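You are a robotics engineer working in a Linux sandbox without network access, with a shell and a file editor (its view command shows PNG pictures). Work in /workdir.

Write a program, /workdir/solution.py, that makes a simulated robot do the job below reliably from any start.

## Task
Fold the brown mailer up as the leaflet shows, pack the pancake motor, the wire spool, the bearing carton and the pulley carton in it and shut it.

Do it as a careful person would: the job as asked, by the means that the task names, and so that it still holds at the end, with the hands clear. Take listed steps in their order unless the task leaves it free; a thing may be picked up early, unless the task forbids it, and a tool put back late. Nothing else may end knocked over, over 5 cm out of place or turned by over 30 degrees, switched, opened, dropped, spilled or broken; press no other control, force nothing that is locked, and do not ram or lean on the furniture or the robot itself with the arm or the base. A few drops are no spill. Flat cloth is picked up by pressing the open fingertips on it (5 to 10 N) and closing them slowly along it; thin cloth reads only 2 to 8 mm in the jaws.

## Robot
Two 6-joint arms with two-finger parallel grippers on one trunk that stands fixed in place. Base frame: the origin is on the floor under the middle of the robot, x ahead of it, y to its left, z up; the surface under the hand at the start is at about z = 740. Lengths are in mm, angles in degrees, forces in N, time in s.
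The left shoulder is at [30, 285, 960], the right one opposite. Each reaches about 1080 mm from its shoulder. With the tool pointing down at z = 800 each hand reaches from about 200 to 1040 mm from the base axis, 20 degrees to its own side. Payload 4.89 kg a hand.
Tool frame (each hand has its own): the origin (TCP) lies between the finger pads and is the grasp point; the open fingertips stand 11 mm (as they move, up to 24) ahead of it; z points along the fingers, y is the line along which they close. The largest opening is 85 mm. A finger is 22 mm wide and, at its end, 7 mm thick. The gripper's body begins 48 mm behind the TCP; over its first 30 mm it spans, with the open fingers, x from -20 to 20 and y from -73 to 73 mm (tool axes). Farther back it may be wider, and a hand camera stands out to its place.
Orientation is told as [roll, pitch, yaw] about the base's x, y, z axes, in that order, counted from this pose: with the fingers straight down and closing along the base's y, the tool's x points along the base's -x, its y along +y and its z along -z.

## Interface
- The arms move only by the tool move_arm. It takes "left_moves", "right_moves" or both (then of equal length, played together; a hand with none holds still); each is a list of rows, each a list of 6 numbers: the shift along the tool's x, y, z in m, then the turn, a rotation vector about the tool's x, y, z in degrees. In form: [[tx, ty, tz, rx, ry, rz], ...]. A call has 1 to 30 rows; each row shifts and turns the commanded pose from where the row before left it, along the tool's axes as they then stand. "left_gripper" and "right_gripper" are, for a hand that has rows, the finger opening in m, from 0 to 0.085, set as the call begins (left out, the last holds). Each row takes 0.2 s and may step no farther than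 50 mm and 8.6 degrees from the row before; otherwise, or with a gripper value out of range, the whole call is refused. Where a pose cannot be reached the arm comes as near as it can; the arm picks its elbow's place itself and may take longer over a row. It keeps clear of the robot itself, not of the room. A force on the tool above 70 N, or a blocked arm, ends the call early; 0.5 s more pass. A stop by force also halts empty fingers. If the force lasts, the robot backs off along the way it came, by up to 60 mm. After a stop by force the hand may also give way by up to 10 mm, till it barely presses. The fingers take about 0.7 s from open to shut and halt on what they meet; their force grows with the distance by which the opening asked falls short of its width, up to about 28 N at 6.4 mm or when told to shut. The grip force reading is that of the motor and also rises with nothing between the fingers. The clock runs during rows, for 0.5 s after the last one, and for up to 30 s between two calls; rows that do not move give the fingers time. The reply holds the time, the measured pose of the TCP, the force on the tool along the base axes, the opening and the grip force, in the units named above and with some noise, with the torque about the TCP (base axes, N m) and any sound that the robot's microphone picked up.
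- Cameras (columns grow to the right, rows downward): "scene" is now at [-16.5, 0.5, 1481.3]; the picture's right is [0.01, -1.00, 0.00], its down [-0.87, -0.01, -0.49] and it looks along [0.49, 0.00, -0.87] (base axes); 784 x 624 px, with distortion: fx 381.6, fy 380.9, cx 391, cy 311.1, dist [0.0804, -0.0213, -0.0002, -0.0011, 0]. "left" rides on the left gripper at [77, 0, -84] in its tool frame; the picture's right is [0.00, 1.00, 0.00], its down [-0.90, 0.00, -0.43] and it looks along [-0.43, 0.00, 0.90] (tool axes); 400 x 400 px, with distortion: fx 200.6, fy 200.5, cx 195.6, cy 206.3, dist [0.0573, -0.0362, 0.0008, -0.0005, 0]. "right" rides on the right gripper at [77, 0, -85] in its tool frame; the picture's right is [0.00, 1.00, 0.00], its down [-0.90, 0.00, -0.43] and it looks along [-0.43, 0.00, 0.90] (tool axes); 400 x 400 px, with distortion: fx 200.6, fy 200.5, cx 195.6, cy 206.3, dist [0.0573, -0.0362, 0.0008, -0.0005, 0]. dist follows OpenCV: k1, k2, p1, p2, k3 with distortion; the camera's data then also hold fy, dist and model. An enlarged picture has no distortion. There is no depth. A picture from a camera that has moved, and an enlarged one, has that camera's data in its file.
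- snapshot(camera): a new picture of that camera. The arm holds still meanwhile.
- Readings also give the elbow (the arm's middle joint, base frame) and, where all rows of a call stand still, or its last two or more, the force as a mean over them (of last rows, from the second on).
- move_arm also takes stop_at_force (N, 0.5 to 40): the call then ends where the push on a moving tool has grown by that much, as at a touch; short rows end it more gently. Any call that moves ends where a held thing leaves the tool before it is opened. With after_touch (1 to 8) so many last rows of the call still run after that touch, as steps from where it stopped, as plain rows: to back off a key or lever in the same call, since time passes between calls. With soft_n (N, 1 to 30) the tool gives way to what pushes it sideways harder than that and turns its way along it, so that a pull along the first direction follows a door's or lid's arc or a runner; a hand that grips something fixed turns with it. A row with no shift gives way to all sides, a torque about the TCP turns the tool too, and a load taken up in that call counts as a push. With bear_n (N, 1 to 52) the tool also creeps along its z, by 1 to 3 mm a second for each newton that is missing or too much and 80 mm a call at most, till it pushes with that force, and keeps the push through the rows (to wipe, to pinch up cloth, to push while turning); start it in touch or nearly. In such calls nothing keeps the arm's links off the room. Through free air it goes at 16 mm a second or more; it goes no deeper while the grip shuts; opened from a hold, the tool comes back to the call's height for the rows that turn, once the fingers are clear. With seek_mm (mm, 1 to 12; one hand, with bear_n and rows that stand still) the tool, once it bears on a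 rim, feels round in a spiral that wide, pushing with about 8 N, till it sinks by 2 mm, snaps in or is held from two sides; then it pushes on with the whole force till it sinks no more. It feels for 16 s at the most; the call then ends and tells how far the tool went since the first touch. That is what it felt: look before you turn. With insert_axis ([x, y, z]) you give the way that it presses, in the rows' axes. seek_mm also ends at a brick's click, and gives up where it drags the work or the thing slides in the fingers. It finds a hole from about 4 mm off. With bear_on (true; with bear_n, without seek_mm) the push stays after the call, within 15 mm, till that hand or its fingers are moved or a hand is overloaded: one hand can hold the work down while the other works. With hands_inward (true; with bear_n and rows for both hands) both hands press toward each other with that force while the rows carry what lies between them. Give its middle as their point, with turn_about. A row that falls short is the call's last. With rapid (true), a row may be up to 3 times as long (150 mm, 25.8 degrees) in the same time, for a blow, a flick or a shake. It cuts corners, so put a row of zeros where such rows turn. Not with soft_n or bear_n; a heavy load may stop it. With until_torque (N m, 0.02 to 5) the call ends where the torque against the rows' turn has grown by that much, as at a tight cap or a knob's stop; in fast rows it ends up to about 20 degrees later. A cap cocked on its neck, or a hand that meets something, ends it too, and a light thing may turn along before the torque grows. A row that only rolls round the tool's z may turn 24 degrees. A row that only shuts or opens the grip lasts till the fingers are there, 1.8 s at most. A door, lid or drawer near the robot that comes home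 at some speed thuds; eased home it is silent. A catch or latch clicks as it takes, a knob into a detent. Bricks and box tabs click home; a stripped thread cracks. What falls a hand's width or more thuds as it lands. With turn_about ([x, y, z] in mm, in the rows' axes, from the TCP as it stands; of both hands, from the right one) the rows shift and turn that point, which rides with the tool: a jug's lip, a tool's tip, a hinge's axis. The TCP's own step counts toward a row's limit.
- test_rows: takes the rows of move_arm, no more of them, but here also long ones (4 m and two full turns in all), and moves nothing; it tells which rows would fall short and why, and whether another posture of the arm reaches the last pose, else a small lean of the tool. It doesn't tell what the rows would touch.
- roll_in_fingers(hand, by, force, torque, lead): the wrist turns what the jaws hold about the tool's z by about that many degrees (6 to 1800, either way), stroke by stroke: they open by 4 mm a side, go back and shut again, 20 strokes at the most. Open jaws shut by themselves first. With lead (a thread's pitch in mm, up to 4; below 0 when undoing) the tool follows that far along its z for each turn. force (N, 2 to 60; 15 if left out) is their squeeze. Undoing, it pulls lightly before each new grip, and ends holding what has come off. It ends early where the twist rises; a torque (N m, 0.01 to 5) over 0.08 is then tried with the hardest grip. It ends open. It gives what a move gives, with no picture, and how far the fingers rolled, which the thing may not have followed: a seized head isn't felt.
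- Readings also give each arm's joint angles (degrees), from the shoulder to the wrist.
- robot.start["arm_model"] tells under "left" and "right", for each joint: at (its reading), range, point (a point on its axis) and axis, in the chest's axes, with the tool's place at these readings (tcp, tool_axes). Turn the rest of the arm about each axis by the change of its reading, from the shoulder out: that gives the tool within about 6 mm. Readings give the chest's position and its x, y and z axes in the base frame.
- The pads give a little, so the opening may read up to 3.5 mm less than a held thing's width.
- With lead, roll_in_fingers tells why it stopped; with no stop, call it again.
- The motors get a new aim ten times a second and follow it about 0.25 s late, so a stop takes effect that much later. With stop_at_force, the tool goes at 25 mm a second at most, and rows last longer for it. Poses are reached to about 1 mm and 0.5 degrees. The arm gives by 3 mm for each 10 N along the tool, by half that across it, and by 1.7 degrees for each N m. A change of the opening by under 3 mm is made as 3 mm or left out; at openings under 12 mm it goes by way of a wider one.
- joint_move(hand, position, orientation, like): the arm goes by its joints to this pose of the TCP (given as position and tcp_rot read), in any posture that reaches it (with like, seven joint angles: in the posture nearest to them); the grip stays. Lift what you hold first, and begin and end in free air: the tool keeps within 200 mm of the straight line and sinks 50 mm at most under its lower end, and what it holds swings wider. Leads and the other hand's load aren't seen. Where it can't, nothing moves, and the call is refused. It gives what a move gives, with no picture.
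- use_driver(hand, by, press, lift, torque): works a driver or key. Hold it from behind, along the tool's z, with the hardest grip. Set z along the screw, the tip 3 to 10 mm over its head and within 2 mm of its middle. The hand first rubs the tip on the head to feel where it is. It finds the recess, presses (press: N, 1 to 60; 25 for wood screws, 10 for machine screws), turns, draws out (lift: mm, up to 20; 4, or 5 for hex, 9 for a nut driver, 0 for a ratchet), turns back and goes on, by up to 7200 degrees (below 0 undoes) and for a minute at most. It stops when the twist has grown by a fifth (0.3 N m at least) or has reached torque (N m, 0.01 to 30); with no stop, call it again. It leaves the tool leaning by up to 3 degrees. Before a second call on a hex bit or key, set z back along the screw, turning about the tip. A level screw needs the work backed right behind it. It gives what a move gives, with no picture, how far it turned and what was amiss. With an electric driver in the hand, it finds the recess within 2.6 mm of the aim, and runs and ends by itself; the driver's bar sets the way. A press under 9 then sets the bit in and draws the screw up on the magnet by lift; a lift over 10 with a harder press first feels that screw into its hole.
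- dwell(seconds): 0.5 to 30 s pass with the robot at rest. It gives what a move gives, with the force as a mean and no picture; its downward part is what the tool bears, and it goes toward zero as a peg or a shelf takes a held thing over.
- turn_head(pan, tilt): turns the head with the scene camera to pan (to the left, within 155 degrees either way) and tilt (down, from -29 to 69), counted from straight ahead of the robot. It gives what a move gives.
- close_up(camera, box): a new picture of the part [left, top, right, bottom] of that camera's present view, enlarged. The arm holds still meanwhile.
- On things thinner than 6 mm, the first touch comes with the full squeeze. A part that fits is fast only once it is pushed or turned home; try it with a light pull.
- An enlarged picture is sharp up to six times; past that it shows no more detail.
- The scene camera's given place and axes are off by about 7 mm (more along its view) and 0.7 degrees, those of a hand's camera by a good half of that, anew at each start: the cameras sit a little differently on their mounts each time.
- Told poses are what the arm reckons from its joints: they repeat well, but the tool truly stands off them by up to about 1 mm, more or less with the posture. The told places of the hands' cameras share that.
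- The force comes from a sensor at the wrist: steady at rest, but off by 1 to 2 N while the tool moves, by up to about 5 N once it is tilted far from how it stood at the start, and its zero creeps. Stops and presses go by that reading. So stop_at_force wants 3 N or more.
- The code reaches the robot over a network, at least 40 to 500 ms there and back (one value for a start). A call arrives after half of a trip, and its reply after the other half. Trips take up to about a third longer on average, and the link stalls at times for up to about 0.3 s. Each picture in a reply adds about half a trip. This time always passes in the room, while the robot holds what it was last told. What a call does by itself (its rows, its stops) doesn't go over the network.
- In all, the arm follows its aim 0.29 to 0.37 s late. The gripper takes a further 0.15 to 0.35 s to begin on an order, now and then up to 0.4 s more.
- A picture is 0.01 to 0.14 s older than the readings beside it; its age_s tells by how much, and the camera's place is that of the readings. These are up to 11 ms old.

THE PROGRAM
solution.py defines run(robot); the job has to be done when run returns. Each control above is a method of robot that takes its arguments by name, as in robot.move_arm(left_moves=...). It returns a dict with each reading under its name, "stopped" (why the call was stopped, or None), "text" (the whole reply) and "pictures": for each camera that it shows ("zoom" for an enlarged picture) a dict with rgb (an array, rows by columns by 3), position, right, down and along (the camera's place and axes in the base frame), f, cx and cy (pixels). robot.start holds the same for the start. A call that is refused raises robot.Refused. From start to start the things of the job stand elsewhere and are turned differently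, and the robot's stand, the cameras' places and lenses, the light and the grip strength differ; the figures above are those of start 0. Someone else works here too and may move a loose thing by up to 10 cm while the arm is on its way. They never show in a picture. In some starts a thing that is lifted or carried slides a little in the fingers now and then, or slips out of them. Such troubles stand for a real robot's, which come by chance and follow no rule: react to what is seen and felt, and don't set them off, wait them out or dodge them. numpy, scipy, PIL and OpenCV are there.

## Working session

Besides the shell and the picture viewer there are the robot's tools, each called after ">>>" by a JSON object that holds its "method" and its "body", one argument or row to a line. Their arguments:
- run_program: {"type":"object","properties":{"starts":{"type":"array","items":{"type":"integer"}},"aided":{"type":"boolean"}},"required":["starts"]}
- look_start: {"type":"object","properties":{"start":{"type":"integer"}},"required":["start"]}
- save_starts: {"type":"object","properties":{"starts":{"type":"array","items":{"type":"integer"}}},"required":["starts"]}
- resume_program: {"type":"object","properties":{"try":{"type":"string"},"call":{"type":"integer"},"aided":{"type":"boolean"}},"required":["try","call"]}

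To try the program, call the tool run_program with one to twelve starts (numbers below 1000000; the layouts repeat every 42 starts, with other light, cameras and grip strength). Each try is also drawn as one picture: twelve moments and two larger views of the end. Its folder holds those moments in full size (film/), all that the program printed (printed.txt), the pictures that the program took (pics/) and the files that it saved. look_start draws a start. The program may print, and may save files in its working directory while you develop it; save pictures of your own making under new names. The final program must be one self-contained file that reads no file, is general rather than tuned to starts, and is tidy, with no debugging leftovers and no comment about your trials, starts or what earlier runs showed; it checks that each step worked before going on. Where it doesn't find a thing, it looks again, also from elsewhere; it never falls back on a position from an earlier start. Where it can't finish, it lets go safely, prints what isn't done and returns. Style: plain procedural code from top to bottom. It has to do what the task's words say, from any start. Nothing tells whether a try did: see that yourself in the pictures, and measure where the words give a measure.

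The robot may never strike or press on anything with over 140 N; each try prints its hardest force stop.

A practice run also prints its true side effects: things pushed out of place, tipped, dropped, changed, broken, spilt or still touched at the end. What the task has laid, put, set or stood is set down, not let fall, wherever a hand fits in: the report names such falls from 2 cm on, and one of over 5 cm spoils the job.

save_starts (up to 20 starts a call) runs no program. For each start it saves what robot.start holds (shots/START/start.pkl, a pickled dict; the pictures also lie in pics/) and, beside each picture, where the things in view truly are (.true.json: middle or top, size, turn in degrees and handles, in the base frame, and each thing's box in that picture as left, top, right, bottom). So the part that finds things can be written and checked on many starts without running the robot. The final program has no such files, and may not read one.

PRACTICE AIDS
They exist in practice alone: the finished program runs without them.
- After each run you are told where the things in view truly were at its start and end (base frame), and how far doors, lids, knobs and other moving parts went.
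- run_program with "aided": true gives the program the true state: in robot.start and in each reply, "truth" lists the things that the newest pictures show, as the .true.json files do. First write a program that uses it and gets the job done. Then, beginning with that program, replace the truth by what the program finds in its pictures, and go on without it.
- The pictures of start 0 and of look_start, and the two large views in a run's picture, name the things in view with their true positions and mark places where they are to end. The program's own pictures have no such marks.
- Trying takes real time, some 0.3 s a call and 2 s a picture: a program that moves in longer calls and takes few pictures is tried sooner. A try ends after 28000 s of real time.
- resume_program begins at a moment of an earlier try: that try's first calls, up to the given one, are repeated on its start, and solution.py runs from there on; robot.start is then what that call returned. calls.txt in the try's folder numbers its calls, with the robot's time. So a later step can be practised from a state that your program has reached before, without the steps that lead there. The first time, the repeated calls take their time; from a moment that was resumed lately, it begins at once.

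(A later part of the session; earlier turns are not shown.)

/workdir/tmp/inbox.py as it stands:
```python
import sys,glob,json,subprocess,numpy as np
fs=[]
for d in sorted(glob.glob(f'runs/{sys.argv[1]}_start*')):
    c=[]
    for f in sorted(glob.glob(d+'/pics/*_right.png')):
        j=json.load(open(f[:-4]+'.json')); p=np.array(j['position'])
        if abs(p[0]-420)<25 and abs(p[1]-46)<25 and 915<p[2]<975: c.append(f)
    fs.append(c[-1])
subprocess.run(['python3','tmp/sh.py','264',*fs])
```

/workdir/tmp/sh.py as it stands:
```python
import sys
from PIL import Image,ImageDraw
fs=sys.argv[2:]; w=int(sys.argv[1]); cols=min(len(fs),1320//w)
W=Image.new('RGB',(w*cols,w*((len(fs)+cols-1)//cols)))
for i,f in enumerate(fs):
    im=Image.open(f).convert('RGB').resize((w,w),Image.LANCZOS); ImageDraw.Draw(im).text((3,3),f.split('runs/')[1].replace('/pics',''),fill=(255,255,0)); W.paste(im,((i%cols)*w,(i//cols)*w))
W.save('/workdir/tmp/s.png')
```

>>> {"method": "run_program", "body": {
  "starts": [45,50,62,72,75,80]
}}

```text
start 45: the program ran to its end; ended at 762 s after 400 calls; force stops 0; side effects: none; picture: runs/071_start45/film.png
truly, at the start (base frame, mm): brown mailer middle [377.0, 165.0, 741.0], turned -108.0 degrees; pancake motor middle [386.0, -124.0, 764.0], turned -70.0 degrees; brown mailer inside top [381.0, 164.0, 743.0], turned -108.0 degrees; wire spool middle [412.0, -195.0, 758.0], turned -70.0 degrees; bearing carton middle [307.0, -153.0, 758.0], turned -70.0 degrees; pulley carton middle [333.0, -224.0, 759.0], turned -70.0 degrees; mailer leaflet middle [755.0, 155.0, 873.0], turned -92.0 degrees; brown mailer left lid wing middle [571.0, 209.0, 741.0], turned to 0.0 degrees (shut 90.0, open 0.0); brown mailer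 lid middle [538.0, 112.0, 741.0], turned to -0.0 degrees (shut 90.0, open 0.0); brown mailer tuck flap middle [614.0, 86.0, 741.0], turned to -0.0 degrees (shut 90.0, open 0.0); brown mailer back wall middle [458.0, 138.0, 741.0], turned to -0.0 degrees (shut 90.0, open 0.0); brown mailer left back ear middle [493.0, 248.0, 741.0], turned to 0.0 degrees (shut 90.0, open 0.0); brown mailer right lid wing middle [506.0, 13.0, 741.0], turned to 0.0 degrees (shut 90.0, open 0.0); brown mailer right back ear middle [421.0, 30.0, 741.0], turned to 0.0 degrees (shut 90.0, open 0.0); brown mailer left outer wall middle [416.0, 281.0, 741.0], turned to -0.0 degrees (shut 90.0, open 0.0); brown mailer left wall top middle [426.0, 312.0, 741.0], turned to 0.0 degrees (shut 90.0, open 0.0)
truly, at the end (base frame, mm): brown mailer middle [418.0, 170.0, 741.0], turned -91.0 degrees; spares board middle [359.0, -174.0, 744.0], turned -70.0 degrees; brown mailer left wall top middle [420.0, 260.0, 799.0], turned to 92.2 degrees (shut 90.0, open 0.0); brown mailer right wall top middle [416.0, 80.0, 799.0], turned to 90.6 degrees (shut 90.0, open 0.0); brown mailer left outer wall middle [420.0, 263.0, 771.0], turned to 89.5 degrees (shut 90.0, open 0.0); brown mailer left lid wing middle [420.0, 251.0, 776.0], turned to 91.0 degrees (shut 90.0, open 0.0); brown mailer left inner wall middle [419.0, 256.0, 771.0], turned to 87.1 degrees (shut 90.0, open 0.0); brown mailer right outer wall middle [416.0, 76.0, 771.0], turned to 89.5 degrees (shut 90.0, open 0.0); brown mailer right inner wall middle [416.0, 83.0, 771.0], turned to 88.7 degrees (shut 90.0, open 0.0); brown mailer right lid wing middle [416.0, 89.0, 776.0], turned to 93.4 degrees (shut 90.0, open 0.0); blue shop towel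 middle [520.0, 677.0, 754.0], its own corners [[543.0, 669.0, 741.0], [576.0, 736.0, 743.0], [553.0, 695.0, 761.0], [436.0, 594.0, 741.0]], 29% lying open; brown mailer lid middle [418.0, 170.0, 797.0], turned to 91.4 degrees (shut 90.0, open 0.0); brown mailer back wall middle [474.0, 169.0, 771.0], turned to 91.0 degrees (shut 90.0, open 0.0); brown mailer tuck flap middle [364.0, 171.0, 769.0], turned to 88.2 degrees (shut 90.0, open 0.0); brown mailer front wall middle [361.0, 171.0, 770.0], turned to 89.3 degrees (shut 90.0, open 0.0); mailer leaflet middle [755.0, 155.0, 873.0], turned -92.0 degrees
truly, parts that move: brown mailer left lid wing turns from 90 (shut) to 0 (open) degrees: 0 at the start, 0 to 154.4 on the way, 91 at the end; brown mailer lid turns from 90 (shut) to 0 (open) degrees: -0 at the start, -74.2 to 91.4 on the way, 91.4 at the end; brown mailer tuck flap turns from 90 (shut) to 0 (open) degrees: -0 at the start, -8.6 to 115.8 on the way, 88.2 at the end; brown mailer back wall turns from 90 (shut) to 0 (open) degrees: -0 at the start, -0 to 162.1 on the way, 91 at the end; brown mailer left back ear turns from 90 (shut) to 0 (open) degrees: 0 at the start, -78.9 to 151.8 on the way, 89.5 at the end; brown mailer right lid wing turns from 90 (shut) to 0 (open) degrees: 0 at the start, 0 to 158.4 on the way, 93.4 at the end; brown mailer right back ear turns from 90 (shut) to 0 (open) degrees: 0 at the start, -78.9 to 155.6 on the way, 89.5 at the end; brown mailer left outer wall turns from 90 (shut) to 0 (open) degrees: -0 at the start, -0 to 90.5 on the way, 89.5 at the end
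Trying to pack the pulley carton: it slipped from the fingers.
Trying to pack the pulley carton: it slipped from the fingers.
The mailer is folded, packed and shut.

start 50: the program ran to its end; ended at 758 s after 397 calls; force stops 0; side effects: none; picture: runs/071_start50/film.png
truly, at the start (base frame, mm): brown mailer middle [366.0, 163.0, 741.0], turned -123.0 degrees; pancake motor middle [374.0, -148.0, 764.0], turned -64.0 degrees; brown mailer inside top [369.0, 161.0, 743.0], turned -123.0 degrees; wire spool middle [407.0, -216.0, 758.0], turned -64.0 degrees; bearing carton middle [298.0, -184.0, 758.0], turned -64.0 degrees; pulley carton middle [331.0, -253.0, 759.0], turned -64.0 degrees; mailer leaflet middle [788.0, 155.0, 873.0], turned -91.0 degrees; brown mailer left lid wing middle [565.0, 156.0, 741.0], turned to 0.0 degrees (shut 90.0, open 0.0); brown mailer left back ear middle [499.0, 213.0, 741.0], turned to 0.0 degrees (shut 90.0, open 0.0); brown mailer tuck flap middle [575.0, 26.0, 741.0], turned to -0.0 degrees (shut 90.0, open 0.0); brown mailer lid middle [508.0, 70.0, 741.0], turned to -0.0 degrees (shut 90.0, open 0.0); brown mailer back wall middle [437.0, 116.0, 741.0], turned to -0.0 degrees (shut 90.0, open 0.0); brown mailer left wall top middle [451.0, 293.0, 741.0], turned to 0.0 degrees (shut 90.0, open 0.0); brown mailer left inner wall middle [468.0, 319.0, 741.0], turned to 0.0 degrees (shut 90.0, open 0.0); brown mailer left outer wall middle [433.0, 265.0, 741.0], turned to -0.0 degrees (shut 90.0, open 0.0); brown mailer right lid wing middle [452.0, -17.0, 741.0], turned to 0.0 degrees (shut 90.0, open 0.0)
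truly, at the end (base frame, mm): brown mailer middle [417.0, 170.0, 741.0], turned -91.0 degrees; spares board middle [353.0, -200.0, 744.0], turned -64.0 degrees; brown mailer left wall top middle [419.0, 261.0, 799.0], turned to 91.9 degrees (shut 90.0, open 0.0); brown mailer right wall top middle [415.0, 80.0, 799.0], turned to 92.1 degrees (shut 90.0, open 0.0); brown mailer left outer wall middle [419.0, 264.0, 771.0], turned to 89.5 degrees (shut 90.0, open 0.0); brown mailer left lid wing middle [419.0, 252.0, 776.0], turned to 91.4 degrees (shut 90.0, open 0.0); brown mailer left inner wall middle [419.0, 257.0, 771.0], turned to 87.3 degrees (shut 90.0, open 0.0); brown mailer right outer wall middle [415.0, 77.0, 771.0], turned to 89.5 degrees (shut 90.0, open 0.0); brown mailer right inner wall middle [415.0, 84.0, 771.0], turned to 87.2 degrees (shut 90.0, open 0.0); brown mailer right lid wing middle [416.0, 90.0, 776.0], turned to 94.1 degrees (shut 90.0, open 0.0); blue shop towel middle [519.0, 677.0, 754.0], its own corners [[542.0, 669.0, 741.0], [575.0, 736.0, 743.0], [553.0, 696.0, 761.0], [436.0, 594.0, 741.0]], 29% lying open; brown mailer lid middle [417.0, 170.0, 797.0], turned to 91.3 degrees (shut 90.0, open 0.0); brown mailer back wall middle [473.0, 169.0, 771.0], turned to 91.1 degrees (shut 90.0, open 0.0); brown mailer tuck flap middle [363.0, 172.0, 769.0], turned to 88.3 degrees (shut 90.0, open 0.0); brown mailer front wall middle [360.0, 172.0, 770.0], turned to 89.3 degrees (shut 90.0, open 0.0)
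truly, parts that move: brown mailer left lid wing turns from 90 (shut) to 0 (open) degrees: 0 at the start, 0 to 155.3 on the way, 91.4 at the end; brown mailer left back ear turns from 90 (shut) to 0 (open) degrees: 0 at the start, -78.8 to 152.6 on the way, 89.5 at the end; brown mailer tuck flap turns from 90 (shut) to 0 (open) degrees: -0 at the start, -11 to 115.9 on the way, 88.3 at the end; brown mailer lid turns from 90 (shut) to 0 (open) degrees: -0 at the start, -74.4 to 91.3 on the way, 91.3 at the end; brown mailer back wall turns from 90 (shut) to 0 (open) degrees: -0 at the start, -0 to 162.1 on the way, 91.1 at the end; brown mailer left wall top turns from 90 (shut) to 0 (open) degrees: 0 at the start, -0.1 to 99.4 on the way, 91.9 at the end; brown mailer left inner wall turns from 90 (shut) to 0 (open) degrees: 0 at the start, 0 to 110.2 on the way, 87.3 at the end; brown mailer left outer wall turns from 90 (shut) to 0 (open) degrees: -0 at the start, -0 to 90.5 on the way, 89.5 at the end
Trying to pack the pulley carton: the fingers missed it.
The mailer is folded, packed and shut.

start 62: the program ran to its end; ended at 687 s after 382 calls; force stops 0; side effects: none; picture: runs/071_start62/film.png
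truly, at the start (base frame, mm): brown mailer middle [306.0, 159.0, 741.0], turned -75.0 degrees; pancake motor middle [407.0, -193.0, 764.0], turned -125.0 degrees; brown mailer inside top [310.0, 160.0, 743.0], turned -75.0 degrees; wire spool middle [363.0, -255.0, 758.0], turned -125.0 degrees; bearing carton middle [339.0, -145.0, 758.0], turned -125.0 degrees; pulley carton middle [295.0, -207.0, 759.0], turned -125.0 degrees; mailer leaflet middle [743.0, 183.0, 873.0], turned -86.0 degrees; brown mailer right lid wing middle [498.0, 103.0, 741.0], turned to 0.0 degrees (shut 90.0, open 0.0); brown mailer tuck flap middle [548.0, 223.0, 741.0], turned to -0.0 degrees (shut 90.0, open 0.0); brown mailer lid middle [470.0, 203.0, 741.0], turned to -0.0 degrees (shut 90.0, open 0.0); brown mailer right back ear middle [417.0, 70.0, 741.0], turned to 0.0 degrees (shut 90.0, open 0.0); brown mailer back wall middle [389.0, 181.0, 741.0], turned to -0.0 degrees (shut 90.0, open 0.0); brown mailer left lid wing middle [444.0, 303.0, 741.0], turned to 0.0 degrees (shut 90.0, open 0.0); brown mailer right outer wall middle [338.0, 41.0, 741.0], turned to -0.0 degrees (shut 90.0, open 0.0); brown mailer right wall top middle [346.0, 9.0, 741.0], turned to 0.0 degrees (shut 90.0, open 0.0); brown mailer right inner wall middle [355.0, -21.0, 741.0], turned to 0.0 degrees (shut 90.0, open 0.0)
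truly, at the end (base frame, mm): brown mailer middle [417.0, 170.0, 741.0], turned -91.0 degrees; spares board middle [351.0, -200.0, 744.0], turned -125.0 degrees; brown mailer left wall top middle [419.0, 260.0, 799.0], turned to 92.6 degrees (shut 90.0, open 0.0); brown mailer right wall top middle [414.0, 79.0, 799.0], turned to 91.4 degrees (shut 90.0, open 0.0); brown mailer left outer wall middle [419.0, 263.0, 771.0], turned to 89.5 degrees (shut 90.0, open 0.0); brown mailer left lid wing middle [419.0, 251.0, 776.0], turned to 91.9 degrees (shut 90.0, open 0.0); brown mailer left inner wall middle [419.0, 256.0, 771.0], turned to 86.7 degrees (shut 90.0, open 0.0); brown mailer right outer wall middle [414.0, 76.0, 771.0], turned to 89.5 degrees (shut 90.0, open 0.0); brown mailer right lid wing middle [415.0, 88.0, 776.0], turned to 91.4 degrees (shut 90.0, open 0.0); brown mailer right inner wall middle [415.0, 83.0, 771.0], turned to 87.8 degrees (shut 90.0, open 0.0); blue shop towel middle [519.0, 677.0, 754.0], its own corners [[542.0, 669.0, 741.0], [575.0, 736.0, 743.0], [553.0, 696.0, 761.0], [436.0, 594.0, 741.0]], 29% lying open; brown mailer lid middle [417.0, 170.0, 797.0], turned to 91.3 degrees (shut 90.0, open 0.0); brown mailer back wall middle [472.0, 168.0, 771.0], turned to 91.1 degrees (shut 90.0, open 0.0); brown mailer tuck flap middle [363.0, 171.0, 769.0], turned to 88.3 degrees (shut 90.0, open 0.0); brown mailer front wall middle [360.0, 171.0, 770.0], turned to 89.2 degrees (shut 90.0, open 0.0); mailer leaflet middle [743.0, 183.0, 873.0], turned -86.0 degrees
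truly, parts that move: brown mailer right lid wing turns from 90 (shut) to 0 (open) degrees: 0 at the start, 0 to 155.3 on the way, 91.4 at the end; brown mailer tuck flap turns from 90 (shut) to 0 (open) degrees: -0 at the start, -9.4 to 116.3 on the way, 88.3 at the end; brown mailer lid turns from 90 (shut) to 0 (open) degrees: -0 at the start, -73.9 to 91.3 on the way, 91.3 at the end; brown mailer right back ear turns from 90 (shut) to 0 (open) degrees: 0 at the start, -78.8 to 155.3 on the way, 89.5 at the end; brown mailer back wall turns from 90 (shut) to 0 (open) degrees: -0 at the start, -0 to 162.1 on the way, 91.1 at the end; brown mailer left lid wing turns from 90 (shut) to 0 (open) degrees: 0 at the start, 0 to 156.3 on the way, 91.9 at the end; brown mailer right outer wall turns from 90 (shut) to 0 (open) degrees: -0 at the start, -0 to 90.5 on the way, 89.5 at the end; brown mailer right wall top turns from 90 (shut) to 0 (open) degrees: 0 at the start, -0.2 to 97.2 on the way, 91.4 at the end
Trying to pack the bearing carton: it slipped from the fingers.
The mailer is folded, packed and shut.

start 72: the program ran to its end; ended at 717 s after 371 calls; force stops 0; side effects: none; picture: runs/071_start72/film.png
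truly, at the start (base frame, mm): brown mailer middle [368.0, 132.0, 741.0], turned -58.0 degrees; pancake motor middle [403.0, -142.0, 764.0], turned -89.0 degrees; brown mailer inside top [372.0, 134.0, 743.0], turned -58.0 degrees; wire spool middle [404.0, -218.0, 758.0], turned -89.0 degrees; bearing carton middle [319.0, -143.0, 758.0], turned -89.0 degrees; pulley carton middle [320.0, -219.0, 759.0], turned -89.0 degrees; brown mailer right lid wing middle [567.0, 135.0, 741.0], turned to 0.0 degrees (shut 90.0, open 0.0); brown mailer right back ear middle [501.0, 79.0, 741.0], turned to 0.0 degrees (shut 90.0, open 0.0); brown mailer lid middle [512.0, 222.0, 741.0], turned to -0.0 degrees (shut 90.0, open 0.0); brown mailer back wall middle [441.0, 177.0, 741.0], turned to -0.0 degrees (shut 90.0, open 0.0); mailer leaflet middle [766.0, 170.0, 873.0], turned -100.0 degrees; brown mailer tuck flap middle [580.0, 264.0, 741.0], turned to -0.0 degrees (shut 90.0, open 0.0); brown mailer right outer wall middle [433.0, 28.0, 741.0], turned to -0.0 degrees (shut 90.0, open 0.0); brown mailer right wall top middle [451.0, 0.0, 741.0], turned to 0.0 degrees (shut 90.0, open 0.0); brown mailer right inner wall middle [468.0, -27.0, 741.0], turned to 0.0 degrees (shut 90.0, open 0.0); brown mailer left lid wing middle [458.0, 310.0, 741.0], turned to 0.0 degrees (shut 90.0, open 0.0)
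truly, at the end (base frame, mm): brown mailer middle [415.0, 173.0, 741.0], turned -91.0 degrees; spares board middle [362.0, -180.0, 744.0], turned -89.0 degrees; brown mailer left wall top middle [417.0, 263.0, 799.0], turned to 92.6 degrees (shut 90.0, open 0.0); brown mailer right wall top middle [413.0, 83.0, 799.0], turned to 92.6 degrees (shut 90.0, open 0.0); brown mailer left outer wall middle [417.0, 267.0, 771.0], turned to 89.5 degrees (shut 90.0, open 0.0); brown mailer left lid wing middle [418.0, 255.0, 776.0], turned to 91.3 degrees (shut 90.0, open 0.0); brown mailer left inner wall middle [417.0, 260.0, 771.0], turned to 86.7 degrees (shut 90.0, open 0.0); brown mailer right outer wall middle [413.0, 80.0, 771.0], turned to 89.5 degrees (shut 90.0, open 0.0); brown mailer right inner wall middle [413.0, 87.0, 771.0], turned to 86.6 degrees (shut 90.0, open 0.0); brown mailer right lid wing middle [414.0, 92.0, 776.0], turned to 93.2 degrees (shut 90.0, open 0.0); blue shop towel middle [519.0, 677.0, 754.0], its own corners [[542.0, 669.0, 741.0], [575.0, 736.0, 743.0], [553.0, 696.0, 761.0], [436.0, 594.0, 741.0]], 29% lying open; brown mailer lid middle [416.0, 173.0, 797.0], turned to 91.4 degrees (shut 90.0, open 0.0); brown mailer back wall middle [471.0, 172.0, 771.0], turned to 91.0 degrees (shut 90.0, open 0.0); brown mailer tuck flap middle [361.0, 175.0, 769.0], turned to 88.2 degrees (shut 90.0, open 0.0); brown mailer front wall middle [358.0, 175.0, 770.0], turned to 89.3 degrees (shut 90.0, open 0.0); mailer leaflet middle [766.0, 170.0, 873.0], turned -100.0 degrees
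truly, parts that move: brown mailer right lid wing turns from 90 (shut) to 0 (open) degrees: 0 at the start, 0 to 158 on the way, 93.2 at the end; brown mailer right back ear turns from 90 (shut) to 0 (open) degrees: 0 at the start, -78.8 to 153.4 on the way, 89.5 at the end; brown mailer lid turns from 90 (shut) to 0 (open) degrees: -0 at the start, -74.1 to 91.4 on the way, 91.4 at the end; brown mailer back wall turns from 90 (shut) to 0 (open) degrees: -0 at the start, -0.1 to 162.1 on the way, 91 at the end; brown mailer tuck flap turns from 90 (shut) to 0 (open) degrees: -0 at the start, -11.4 to 115.3 on the way, 88.2 at the end; brown mailer right outer wall turns from 90 (shut) to 0 (open) degrees: -0 at the start, -0.1 to 90.5 on the way, 89.5 at the end; brown mailer right wall top turns from 90 (shut) to 0 (open) degrees: 0 at the start, 0 to 98.3 on the way, 92.6 at the end; brown mailer right inner wall turns from 90 (shut) to 0 (open) degrees: 0 at the start, 0 to 99.7 on the way, 86.6 at the end
Trying to pack the pancake motor: it is no longer where it was.
The mailer is folded, packed and shut.

start 75: the program ran to its end; ended at 660 s after 375 calls; force stops 0; side effects: none; picture: runs/071_start75/film.png
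truly, at the start (base frame, mm): brown mailer middle [394.0, 180.0, 741.0], turned -78.0 degrees; pancake motor middle [412.0, -151.0, 764.0], turned -77.0 degrees; brown mailer inside top [398.0, 181.0, 743.0], turned -78.0 degrees; wire spool middle [429.0, -225.0, 758.0], turned -77.0 degrees; bearing carton middle [330.0, -170.0, 758.0], turned -77.0 degrees; pulley carton middle [347.0, -244.0, 759.0], turned -77.0 degrees; brown mailer right lid wing middle [582.0, 114.0, 741.0], turned to 0.0 degrees (shut 90.0, open 0.0); brown mailer lid middle [560.0, 215.0, 741.0], turned to -0.0 degrees (shut 90.0, open 0.0); brown mailer back wall middle [478.0, 198.0, 741.0], turned to -0.0 degrees (shut 90.0, open 0.0); brown mailer right back ear middle [501.0, 85.0, 741.0], turned to 0.0 degrees (shut 90.0, open 0.0); mailer leaflet middle [771.0, 193.0, 873.0], turned -80.0 degrees; brown mailer tuck flap middle [638.0, 232.0, 741.0], turned to -0.0 degrees (shut 90.0, open 0.0); brown mailer right outer wall middle [420.0, 60.0, 741.0], turned to -0.0 degrees (shut 90.0, open 0.0); brown mailer left lid wing middle [539.0, 316.0, 741.0], turned to 0.0 degrees (shut 90.0, open 0.0); brown mailer right wall top middle [427.0, 28.0, 741.0], turned to 0.0 degrees (shut 90.0, open 0.0); brown mailer left back ear middle [453.0, 310.0, 741.0], turned to 0.0 degrees (shut 90.0, open 0.0)
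truly, at the end (base frame, mm): brown mailer middle [418.0, 171.0, 741.0], turned -91.0 degrees; spares board middle [380.0, -198.0, 744.0], turned -77.0 degrees; brown mailer left wall top middle [420.0, 261.0, 799.0], turned to 92.8 degrees (shut 90.0, open 0.0); brown mailer right wall top middle [416.0, 81.0, 799.0], turned to 92.3 degrees (shut 90.0, open 0.0); brown mailer left outer wall middle [420.0, 265.0, 771.0], turned to 89.5 degrees (shut 90.0, open 0.0); brown mailer left lid wing middle [420.0, 253.0, 776.0], turned to 89.4 degrees (shut 90.0, open 0.0); brown mailer left inner wall middle [420.0, 257.0, 771.0], turned to 86.5 degrees (shut 90.0, open 0.0); brown mailer right outer wall middle [416.0, 78.0, 771.0], turned to 89.5 degrees (shut 90.0, open 0.0); brown mailer right inner wall middle [416.0, 85.0, 771.0], turned to 87.0 degrees (shut 90.0, open 0.0); brown mailer right lid wing middle [416.0, 90.0, 776.0], turned to 93.6 degrees (shut 90.0, open 0.0); blue shop towel middle [519.0, 677.0, 754.0], its own corners [[542.0, 669.0, 741.0], [575.0, 736.0, 743.0], [553.0, 696.0, 761.0], [436.0, 594.0, 741.0]], 29% lying open; brown mailer lid middle [418.0, 171.0, 797.0], turned to 91.4 degrees (shut 90.0, open 0.0); brown mailer back wall middle [474.0, 170.0, 771.0], turned to 90.9 degrees (shut 90.0, open 0.0); brown mailer tuck flap middle [364.0, 172.0, 769.0], turned to 88.1 degrees (shut 90.0, open 0.0); brown mailer front wall middle [361.0, 172.0, 770.0], turned to 89.3 degrees (shut 90.0, open 0.0); mailer leaflet middle [771.0, 194.0, 873.0], turned -80.0 degrees
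truly, parts that move: brown mailer right lid wing turns from 90 (shut) to 0 (open) degrees: 0 at the start, 0 to 159 on the way, 93.6 at the end; brown mailer lid turns from 90 (shut) to 0 (open) degrees: -0 at the start, -74.3 to 91.5 on the way, 91.4 at the end; brown mailer back wall turns from 90 (shut) to 0 (open) degrees: -0 at the start, -0 to 162.1 on the way, 90.9 at the end; brown mailer right back ear turns from 90 (shut) to 0 (open) degrees: 0 at the start, -78.9 to 155 on the way, 89.5 at the end; brown mailer tuck flap turns from 90 (shut) to 0 (open) degrees: -0 at the start, -10.1 to 115 on the way, 88.1 at the end; brown mailer right outer wall turns from 90 (shut) to 0 (open) degrees: -0 at the start, -0 to 90.5 on the way, 89.5 at the end; brown mailer left lid wing turns from 90 (shut) to 0 (open) degrees: 0 at the start, 0 to 152.2 on the way, 89.4 at the end; brown mailer right wall top turns from 90 (shut) to 0 (open) degrees: 0 at the start, -0.1 to 98.5 on the way, 92.3 at the end
Trying to pack the wire spool: it slipped from the fingers.
The mailer is folded, packed and shut.

start 80: the program ran to its end; ended at 654 s after 371 calls; force stops 0; side effects: none; picture: runs/071_start80/film.png
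truly, at the start (base frame, mm): brown mailer middle [367.0, 214.0, 741.0], turned -89.0 degrees; pancake motor middle [417.0, -167.0, 764.0], turned -87.0 degrees; brown mailer inside top [371.0, 214.0, 743.0], turned -89.0 degrees; wire spool middle [421.0, -243.0, 758.0], turned -87.0 degrees; bearing carton middle [333.0, -171.0, 758.0], turned -87.0 degrees; pulley carton middle [337.0, -247.0, 759.0], turned -87.0 degrees; brown mailer right lid wing middle [539.0, 114.0, 741.0], turned to 0.0 degrees (shut 90.0, open 0.0); brown mailer lid middle [536.0, 217.0, 741.0], turned to -0.0 degrees (shut 90.0, open 0.0); brown mailer tuck flap middle [617.0, 219.0, 741.0], turned to -0.0 degrees (shut 90.0, open 0.0); mailer leaflet middle [782.0, 190.0, 873.0], turned -88.0 degrees; brown mailer back wall middle [453.0, 216.0, 741.0], turned to -0.0 degrees (shut 90.0, open 0.0); brown mailer right back ear middle [454.0, 101.0, 741.0], turned to 0.0 degrees (shut 90.0, open 0.0); brown mailer left lid wing middle [535.0, 321.0, 741.0], turned to 0.0 degrees (shut 90.0, open 0.0); brown mailer left back ear middle [449.0, 330.0, 741.0], turned to 0.0 degrees (shut 90.0, open 0.0); brown mailer right outer wall middle [370.0, 91.0, 741.0], turned to -0.0 degrees (shut 90.0, open 0.0); brown mailer right wall top middle [370.0, 59.0, 741.0], turned to 0.0 degrees (shut 90.0, open 0.0)
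truly, at the end (base frame, mm): brown mailer middle [415.0, 172.0, 741.0], turned -91.0 degrees; spares board middle [377.0, -207.0, 744.0], turned -87.0 degrees; brown mailer left wall top middle [417.0, 263.0, 799.0], turned to 93.0 degrees (shut 90.0, open 0.0); brown mailer right wall top middle [414.0, 82.0, 800.0], turned to 90.1 degrees (shut 90.0, open 0.0); brown mailer left outer wall middle [417.0, 266.0, 771.0], turned to 89.5 degrees (shut 90.0, open 0.0); brown mailer left lid wing middle [417.0, 254.0, 776.0], turned to 92.0 degrees (shut 90.0, open 0.0); brown mailer left inner wall middle [417.0, 259.0, 771.0], turned to 86.3 degrees (shut 90.0, open 0.0); brown mailer right outer wall middle [414.0, 79.0, 771.0], turned to 89.5 degrees (shut 90.0, open 0.0); brown mailer right inner wall middle [414.0, 86.0, 771.0], turned to 89.2 degrees (shut 90.0, open 0.0); brown mailer right lid wing middle [415.0, 91.0, 776.0], turned to 92.3 degrees (shut 90.0, open 0.0); blue shop towel middle [520.0, 677.0, 754.0], its own corners [[543.0, 669.0, 741.0], [576.0, 736.0, 743.0], [553.0, 695.0, 761.0], [436.0, 594.0, 741.0]], 29% lying open; brown mailer lid middle [416.0, 172.0, 797.0], turned to 91.3 degrees (shut 90.0, open 0.0); brown mailer back wall middle [471.0, 172.0, 771.0], turned to 91.1 degrees (shut 90.0, open 0.0); brown mailer tuck flap middle [362.0, 173.0, 769.0], turned to 88.3 degrees (shut 90.0, open 0.0); brown mailer front wall middle [359.0, 173.0, 770.0], turned to 89.3 degrees (shut 90.0, open 0.0); mailer leaflet middle [782.0, 190.0, 873.0], turned -88.0 degrees
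truly, parts that move: brown mailer right lid wing turns from 90 (shut) to 0 (open) degrees: 0 at the start, 0 to 157 on the way, 92.3 at the end; brown mailer lid turns from 90 (shut) to 0 (open) degrees: -0 at the start, -74.2 to 91.3 on the way, 91.3 at the end; brown mailer tuck flap turns from 90 (shut) to 0 (open) degrees: -0 at the start, -9.1 to 115.7 on the way, 88.3 at the end; brown mailer back wall turns from 90 (shut) to 0 (open) degrees: -0 at the start, -0.1 to 162.1 on the way, 91.1 at the end; brown mailer right back ear turns from 90 (shut) to 0 (open) degrees: 0 at the start, -78.8 to 154.3 on the way, 89.5 at the end; brown mailer left lid wing turns from 90 (shut) to 0 (open) degrees: 0 at the start, 0 to 156.4 on the way, 92 at the end; brown mailer left back ear turns from 90 (shut) to 0 (open) degrees: 0 at the start, -78.8 to 152.6 on the way, 89.5 at the end; brown mailer right outer wall turns from 90 (shut) to 0 (open) degrees: -0 at the start, -0 to 90.5 on the way, 89.5 at the end
Trying to pack the bearing carton: it is no longer where it was.
The mailer is folded, packed and shut.
```

```bash
cd /workdir && ls runs/070_start42 && grep -n -i -B6 -A6 "force\|stop" runs/070_start42/calls.txt | cut -c1-260 | head -60
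```

```text
calls.txt
film
film.png
pics
printed.txt
solution.py
```

```bash
cd /workdir; python3 tmp/inbox.py 071; cat runs/070_start42/printed.txt; sed -n 1,5p runs/070_start42/calls.txt | cut -c1-200; tail -n 3 runs/07[01]_start*/printed.txt
```

```text
Trying to roll the right side wall in: a hand met something.
Trying to roll the right side wall in: the tabs did not click in.
The mailer is folded, packed and shut.
1 0.1 s snapshot
2 4.8 s move_arm
3 5.0 s snapshot
4 8.3 s move_arm
5 8.4 s snapshot
==> runs/070_start121/printed.txt <==
The mailer is folded, packed and shut.

==> runs/070_start42/printed.txt <==
Trying to roll the right side wall in: a hand met something.
Trying to roll the right side wall in: the tabs did not click in.
The mailer is folded, packed and shut.

==> runs/070_start63/printed.txt <==
The mailer is folded, packed and shut.

==> runs/070_start73/printed.txt <==
Trying to pack the pulley carton: it is no longer where it was.
The mailer is folded, packed and shut.

==> runs/070_start82/printed.txt <==
The mailer is folded, packed and shut.

==> runs/070_start91/printed.txt <==
Trying to pack the pancake motor: it is no longer where it was.
Trying to pack the pancake motor: it slipped from the fingers.
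The mailer is folded, packed and shut.

==> runs/071_start45/printed.txt <==
Trying to pack the pulley carton: it slipped from the fingers.
Trying to pack the pulley carton: it slipped from the fingers.
The mailer is folded, packed and shut.

==> runs/071_start50/printed.txt <==
Trying to pack the pulley carton: the fingers missed it.
The mailer is folded, packed and shut.

==> runs/071_start62/printed.txt <==
Trying to pack the bearing carton: it slipped from the fingers.
The mailer is folded, packed and shut.

==> runs/071_start72/printed.txt <==
Trying to pack the pancake motor: it is no longer where it was.
The mailer is folded, packed and shut.

==> runs/071_start75/printed.txt <==
Trying to pack the wire spool: it slipped from the fingers.
The mailer is folded, packed and shut.

==> runs/071_start80/printed.txt <==
Trying to pack the bearing carton: it is no longer where it was.
The mailer is folded, packed and shut.
```

View /workdir/tmp/s.png

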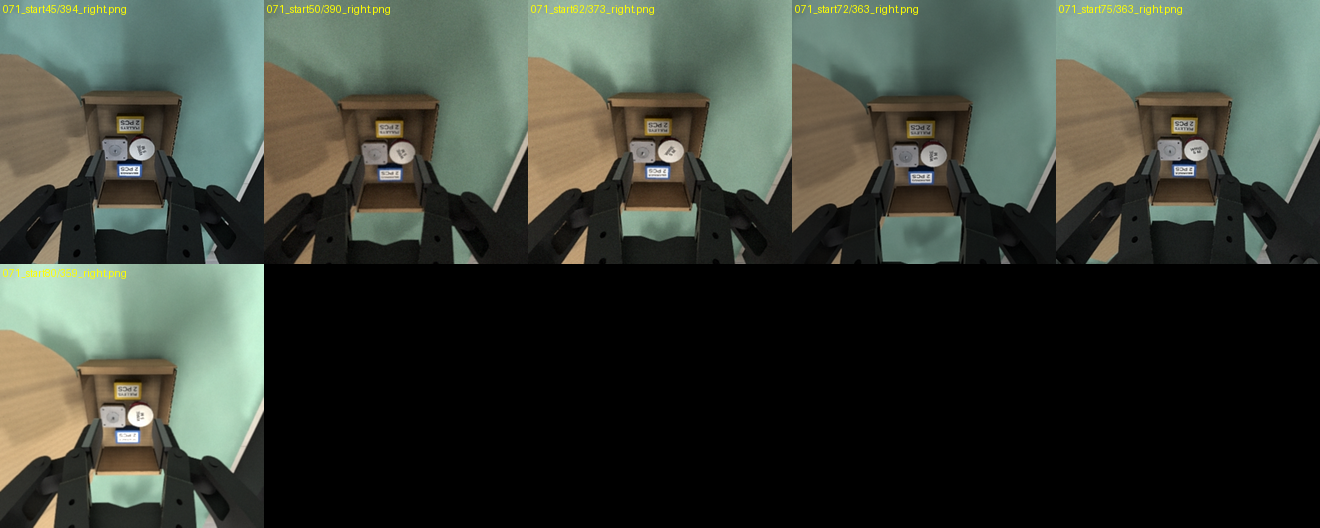

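```bash
cd /workdir && sed -n 800,1161p solution.py
```

```text
def filled(contour):
    return cv2.fillPoly(np.zeros((400, 400), np.uint8), [contour], 1)


def bodies(view):
    """Masks of the things on the mat or the board in a hand camera's view; a carton's comes with its name."""
    red, blue, lit = view['red'], view['blue'], view['light'] > .25
    wire = (red > .35) & (blue > .05)
    rest = (~view['mat'] & ~view['card'] & lit | wire).astype(np.uint8)
    found = []
    for name, colour in (('bearing carton', (blue > .33) & (red < .1)), ('pulley carton', (red + blue < -.22) & (red > .1))):
        for contour in contours(cv2.dilate(colour.astype(np.uint8), np.ones((11, 11)))):  # its rim may be seen in pieces
            rim = filled(contour) & colour
            if rim.sum() > 40:
                found.append((name, filled(cv2.convexHull(cv2.findNonZero(rim)))))
                rest[cv2.dilate(found[-1][1], np.ones((3, 3))) > 0] = 0
    rest = cv2.morphologyEx(cv2.morphologyEx(rest, cv2.MORPH_CLOSE, np.ones((3, 3))), cv2.MORPH_OPEN, np.ones((5, 5)))
    for body in map(filled, contours(rest)):  # things that touch are parted at the neck between them
        depth = cv2.distanceTransform(body, cv2.DIST_L2, 5)
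        _, parts = cv2.distanceTransformWithLabels((depth < .75 * depth.max()).astype(np.uint8), cv2.DIST_L2, 5)
        found += [(None, body & (parts == part)) for part in np.unique(parts[body > 0])]
    return found


def spot_items(view):
    """The spares that a hand's camera shows in full, by name: frame along the long side, footprint, height of the floor."""
    found = {}
    for name, body in bodies(view):
        hull = cv2.convexHull(cv2.findNonZero(body))
        columns, rows = hull[:, 0].T
        if hull.min() < 1 or columns.max() > 398 or np.any(rows > np.where(abs(columns - 196) < 58, 330, 228)):
            continue
        around = cv2.dilate(body, np.ones((25, 25))) > body
        if (view['mat'] | view['card'])[around].mean() < .45:
            continue
        outline = unproject(view, hull, TABLE + 28).astype(np.float32)
        least = 14 if name else 24
        if np.mean(((view['red'] > .6) & (view['blue'] > 0))[filled(hull) > 0]) > .05 and not name:
            name, least = 'wire spool', 14
        elif not name:
            square = cv2.contourArea(outline) > .87 * np.prod(cv2.minAreaRect(outline)[1])
            dark, bright = np.percentile(view['light'][body > 0], (25, 90))  # the motor's side has a black band
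            name = 'pancake motor' if square or dark < .6 * bright else 'wire spool'
        away = outside(outline.mean(axis=0))
        floor = 3 if away < 0 else 9 if away > 45 and view['card'][around].mean() > .3 else 0  # box, board or mat
        middle, size, yaw = cv2.minAreaRect(unproject(view, hull, TABLE + floor + ITEMS[name][0]).astype(np.float32))
        if 26 < max(size) < 66 and min(size) > least and body.sum() > .85 * filled(hull).sum():
            found[name] = (*middle, yaw + 90 * (size[1] > size[0])), sorted(size, reverse=True), floor
    return found


def outside(point):
    """How far a point lies outside the box's walls; below zero if within them."""
    return np.max(np.abs(local(vec(*point[:2], 0))[:2]) - (90, 56.5))


def overhead(point, heading, height=150):
    """The pose that has the right hand's camera straight above a point."""
    return vec(*(vec(*point) - 77 * cs(heading)), TABLE + height - 55, heading, 0, 0)


def find_item(name):
    """Look for a spare from several places; gives a view of it from straight above and what that shows of it."""
    for spot in ((310, -180), (360, -30), (290, -280), (440, -200), (420, 190), (250, -80)):
        high = overhead(spot, -180, 250)
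        go({R: [vec(*S['cmd'][R][:2], high[2], *S['cmd'][R][3:]), high]}, {R: 85}, wait=1)
        for attempt in range(4):
            view = picture(R)
            item = spot_items(view).get(name)
            if not item:
                break
            x, y, yaw = item[0]
            if attempt and np.hypot(*(view['position'][:2] - (x, y))) < 12:
                return view, item
            heading = wrapped(yaw, -180, 90) if outside((x, y)) > 120 else -10  # near the box, keep clear of its lid
            go({R: overhead((x, y), heading, 160)})
    raise RuntimeError(f'the {name} was not seen')


def room(view, frame, width, floor):
    """How much of the ground beside a spare is bare for the fingers, less how far a knuckle would reach over a wall."""
    def beside(distances):
        return [at((side * (width / 2 + out), across, floor + 12), 0, spot=(0, 0, 0), frame=frame)[:3]
                for side in (-1, 1) for out in distances for across in (-14, -5, 5, 14)]

    bare = cv2.morphologyEx((view['mat'] | view['card']).astype(np.uint8), cv2.MORPH_CLOSE, np.ones((5, 5)))
    over = max(-outside(knuckle) * np.sign(outside(frame)) for knuckle in beside([44]))
    return min(sample(bare, project(view, beside([7, 13, 19, 25]))).mean(), .96) - max(over, 0) / 40


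def covered(view, point, frame=None):
    """Whether a view shows something other than mat or card round a point."""
    patch = [at(vec(*point) + (du, dv, 0), 0, spot=(0, 0, 0), frame=frame)[:3] for du in (-6, 0, 6) for dv in (-6, 0, 6)]
    return sample(view['mat'] | view['card'], project(view, patch)).mean() < .5


def grasp(point, cam, frame=None):
    """The pose that has the fingertips round a spare at a point."""
    return at(point, cam, spot=(0, 0, tip(45)), frame=frame)


def lower(pose):
    """Lower the right hand gently to a pose; gives the height above it at which something stopped the hand."""
    go({R: pose}, step=12, gently=True)
    return S['cmd'][R][2] - pose[2]


def take(name, view, item):
    """Lift a spare, by the ends of its long side if there is room for the fingers; tells whether it is held so."""
    def merit(grip):
        failures = sum(abs(wrapped(grip[0][2] - tried, 0, 180)) < 25 for tried in S['blocked'])
        return room(view, *grip, floor) - failures / 2

    (x, y, yaw), size, floor = item
    height, _, _, depth = ITEMS[name]
    oblong = size[1] < .85 * size[0]
    if not oblong:
        yaw = -90 if name == 'wire spool' else wrapped(yaw, -90, 90)
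    turns = (0, 90, 45, 135) if name == 'wire spool' and not oblong else (0, 90)
    frame, width = max((((x, y, wrapped(yaw + turn, -70, 180)), size[turn == 90]) for turn in turns), key=merit)
    go({R: grasp((0, 0, 68), -90, frame)}, wait=1)
    if outside(frame) > 45:  # nearer to the box, a wall may hide it from here
        view = picture(R)
        again = spot_items(view).get(name)
        stays = np.hypot(again[0][0] - x, again[0][1] - y) < 11 if again else covered(view, (0, 0, floor + height), frame)
        require(stays, 'it is no longer where it was')
    S['blocked'].append(frame[2])
    go({}, {R: width + (17 if outside(frame) > 0 else 9)}, wait=1)
    require(lower(grasp((0, 0, floor + depth), -90, frame)) < 5, 'a finger came down on something')
    go({}, {R: .6 * width}, wait=2)
    require(.75 * width < gap(R) < width + 5, 'the fingers missed it')  # standing on its side, it looks larger
    S['load'], S['blocked'] = gap(R), []
    go({R: grasp((0, 0, depth + (72 if local(vec(*frame))[0] < 140 else 45)), -90, frame)})
    return width == size[0] or not oblong


def set_aside():
    """Set what the right hand holds down on the table beside the box."""
    pose = S['cmd'][R].copy()
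    if outside(pose) < 45:
        pose[2] = TABLE + 105
    aside = vec(*at((172, -10, 0), 0)[:2], *pose[2:])
    go({R: [pose, aside]})
    lower(vec(*aside[:2], TABLE + 20, *aside[3:]))
    S['load'] = None
    go({}, {R: gap(R) + 12}, wait=2)
    shift(R, (0, 0, 70))


def pack(name):
    """Set a spare down at its place. One that has slipped into the box beyond the fingers' reach stays there."""
    height, place, cam, depth = ITEMS[name]
    S['doubts'] = {}
    go({L: at((-200, -30, 150), -180, (180, 20)), R: at((200, -20, 150), -60)}, {L: 85})
    view, item = find_item(name)
    if outside(item[0]) < 0 and len(S['blocked']) > 1:
        print(f'The {name} stays where it fell in the box.')
        S['crowded'], S['blocked'] = True, []
        return
    if not take(name, view, item):
        set_aside()
        require(take(name, *find_item(name)), 'there is no room to take it by its ends')
    go({R: grasp((185, -10, S['cmd'][R][2] - TABLE - tip(45)), cam)})
    look(L)
    go({R: [grasp(point, cam) for point in ((160, -4, depth + 74), (*place, depth + 74), (*place, depth + 45))]})
    require(loaded(), 'it slipped from the fingers')
    require(lower(grasp((*place, depth + 2.5), cam)) < (51 - height if S['crowded'] else 9), 'it came down on something')
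    S['load'] = None
    go({}, {R: gap(R) + 5.5}, wait=2)
    go({R: grasp((*place, 110), cam)}, step=25)
    if not covered(picture(R), (*place, 3 + height)):
        _, (frame, _, _) = find_item(name)
        require(np.hypot(*(local(vec(*frame))[:2] - place)) < 9, 'it does not lie at its place')


# ---------------------------------------------------------------- shutting

def on_tuck(hand, opening, bend, distance):
    """The pose that has the tuck flap between the fingers, so far from its crease."""
    su, tilt = SIDE[hand], 90 - opening + bend
    point = on_lid(-45 * su, 109.5, 0, opening) + distance * vec(0, -cs(tilt)[1], cs(tilt)[0])
    return at(point, -90 + 90 * su, (90 - 90 * su, 22), tilt=tilt)


def hold_lid(hand):
    """Hold the open lid by its tuck flap, unless this hand does so already."""
    if S['holder'] == (hand, 'lid'):
        return
    opening, bend = 180 - S['box']['back'] - S['box']['lid'], S['box']['tuck']
    go({hand: [on_tuck(hand, opening, bend, distance) for distance in (110, 75)]}, {hand: 70})
    go({hand: on_tuck(hand, opening, bend, 14)}, step=25)
    pinch(hand)
    go({hand: on_tuck(hand, HELD, 6, 12)}, step=6)
    expect({'lid': 90 - HELD, 'tuck': 6}, 5)
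    S['holder'] = hand, 'lid'


def hold_wall():
    """Hold the box by pressing on its right wall, unless the right hand does so already."""
    if S['holder'] != (R, (97.8, -15)):
        hold(R, (97.8, -15), 0, (0, 26), 28, (30, 0, 70), 54)


def fold_wing(hand):
    su, holder = SIDE[hand], OTHER[hand]
    lean = 90 - 90 * su, 68

    def finger(angle, back=0):
        c, s = cs(angle)
        along, inward = (on_lid(u, 0, n, HELD) - on_lid(0, 0, 0, HELD) for u, n in ((su * c, s), (-su * s, c)))
        point = on_lid(su * 82, 60, 0, HELD) + 36 * along - (1.5 + bulge(inward, -90, lean, 90 - HELD)) * inward
        return at(point, -90, lean, (0, 0, 24 + back), 90 - HELD)

    S['doubts'] = {hand + ' wing': (0, 100)}
    go({holder: at((-150 * su, 90, 310), -90 - 90 * su, (90 + 90 * su, 22))})
    go({hand: at((250 * su, 90, 200), -90, (lean[0], 55))})
    hold_lid(holder)
    go({hand: [finger(-20, 90), finger(-20)]}, {hand: 0})
    go({hand: [finger(angle) for angle in np.linspace(-8, 156, 15)]}, step=12)
    dwell(6)
    go({hand: [finger(angle) for angle in (140, 115, 90, 75)] + [finger(75, 90)]}, step=25)
    expect({hand + ' wing': 96})
    verify(hand, 60, 'the wing did not stay in')
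    if holder == R:
        go({}, {R: 70}, wait=2)
        go({R: [on_tuck(R, HELD, 6, 110), at((150, 100, 300), 0, (0, 22))]})
        expect({'lid': -34, 'tuck': 7}, 6)
        S['holder'] = None


def fold_tuck():
    S['doubts'] = {'tuck': (0, 90)}
    hold_lid(L)
    hold_wall()
    bending = (118, 14), (124, 30), (130, 55), (134, 80), (134, 100), (134, 116)
    go({L: [on_tuck(L, opening, bend, 14) for opening, bend in bending]}, step=12)
    dwell(5)
    held = gap(L) > 1.5
    go({L: [on_tuck(L, 130, 90, 14), on_tuck(L, 123, 64, 14)]}, step=15)
    go({}, {L: 30}, wait=2)
    go({L: on_tuck(L, 123, 64, 85)})
    expect({'lid': -32, 'tuck': 64}, 6)
    require(held, 'the tuck flap slid from the fingers')


def lower_lid():
    def finger(opening):
        return at(on_lid(0, 92, -1.5, opening), -180, (90, np.interp(opening, (40, 120), (0, 30))), flank(-180, -90))

    S['doubts'] = {'lid': (-36, 80)}
    hold_wall()
    go({L: [at((-30, 20, 290), -180, (180, 15)), at((-20, 170, 230), -180, (120, 15)),
            at((0, 165, 150), -180, (90, 25))]}, {L: 0})
    go({L: [finger(opening) for opening in (135, 115, 100, 88, 80)]}, step=20)
    go({L: [finger(opening) for opening in (72, 64, 56)]}, step=8)
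    go({L: [finger(opening) for opening in (48, 40, 30, 22)]}, step=15)
    dwell(4)
    go({L: [finger(35), finger(50), finger(65), moved(finger(65), (0, 15, 50))]}, step=25)
    expect({'lid': 35}, 6)
    verify(L, 15, 'the lid did not stay down')


def tuck_in():
    """With one fingertip on the lid and one on the tuck flap, steer the flap in behind the front wall; press it home."""
    def astride(opening, bend, back=0):
        tilt = 90 - opening + bend
        c, s = cs(tilt)
        point = on_lid(0, 109.5, 0, opening) + 30 * vec(0, -s, c) + 1.5 * vec(0, c, s)
        return at(point, -180, spot=pad(-180, -90, 52, back), tilt=np.degrees(np.arcsin(30 * cs(bend)[1] / 52)) - opening)

    S['doubts'] = {'lid': (20, 92), 'tuck': (50, 90)}
    hold_wall()
    go({L: astride(55, 60, 45)}, {L: 52}, wait=1)
    go({L: [astride(*angles) for angles in ((55, 60), (46, 62), (40, 70), (38, 85), (36, 100), (35, 118), (32, 120),
                                            (26, 118), (20, 114), (15, 108))]}, step=7)
    go({L: [at((0, v, w), -180, spot=pad(-180, 90, 52)) for v, w in ((-12, 74), (-20, 66), (-22, 58))]}, step=5)
    go({L: at((0, -40, 95), -180)})
    go({}, {L: 0}, wait=2)
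    go({L: at((0, -40, 54), -180)}, step=5)
    dwell(6)
    go({L: at((-20, -60, 150), -180)}, {L: 60})
    expect({'lid': 90, 'tuck': 88}, 2)
    verify(L, 80, 'the lid did not stay shut')


# ---------------------------------------------------------------- the job

STEPS = [
    ('find the mailer', find_mailer),
    ('bring the mailer within reach', slide_blank),
    ('fold the front wall up', fold_front),
    ('make room behind the mailer', carry, NEAR),
    ('fold the back wall up', fold_back),
    ('make room in front of the mailer', carry, FAR),
    ('fold the left ears in', fold_ears, L),
    ('fold the right ears in', fold_ears, R),
    ('raise the right side wall', raise_side, R),
    ('roll the right side wall in', roll_side, R),
    ('raise the left side wall', raise_side, L),
    ('roll the left side wall in', roll_side, L),
    ('bring the box within reach', carry, MIDDLE),
    *[('pack the ' + name, pack, name) for name in ITEMS],
    ('fold the left wing in', fold_wing, L),
    ('fold the right wing in', fold_wing, R),
    ('fold the tuck flap', fold_tuck),
    ('lower the lid', lower_lid),
    ('tuck the lid in', tuck_in),
]


def begin(robot):
    S.update(robot=robot, reply=robot.start, holder=None, load=None, blocked=[], crowded=False, clicks=0, doubts={}, tint={},
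             fix={camera: np.zeros(6) for camera in ('scene', *HANDS)},
             box=dict.fromkeys(PANELS, 0), spread={'x': 10, 'y': 10, 'yaw': 4})
    note_frame(WORK_AREA)
    S['cmd'] = {hand: measured(hand, -180) for hand in HANDS}


def let_go():
    """Set down what is carried, draw the hands back along their fingers, the holding one last, and park them."""
    if loaded():
        set_aside()
    for hand in (R, L) if S['holder'] and S['holder'][0] == L else (L, R):
        if 1.5 < gap(hand) < 50:
            go({}, {hand: gap(hand) + 12}, wait=2)
        if S['cmd'][hand][2] < PARK[hand][2] + 60:
            go({hand: S['cmd'][hand] - vec(*attitude(S['cmd'][hand])[:, 2], 0, 0, 0) * 90}, step=25)
    S['holder'] = S['load'] = None
    park(L, R)


def survey():
    """After a mishap, see from above how the mailer now stands."""
    go({R: at((60, -70, 250), -90)}, {R: 85})
    look(R, S['doubts'])
    park(R)


def attempt(what, action, *arguments):
    try:
        action(*arguments)
        return True
    except (RuntimeError, S['robot'].Refused) as trouble:
        print(f'Trying to {what}: {trouble}.')
        return False


def run(robot):
    begin(robot)
    for number, step in enumerate(STEPS):
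        for tries_left in reversed(range(TRIES)):
            if attempt(*step):
                break
            attempt('let go', let_go) or attempt('let go', let_go)
            if not tries_left:
                print('Not done: ' + '; '.join(what for what, *_ in STEPS[number:]) + '.')
                return
            if number:
                attempt('see how the mailer stands', survey)
    attempt('let go', let_go) or attempt('let go', let_go)
    print('The mailer is folded, packed and shut.')
```

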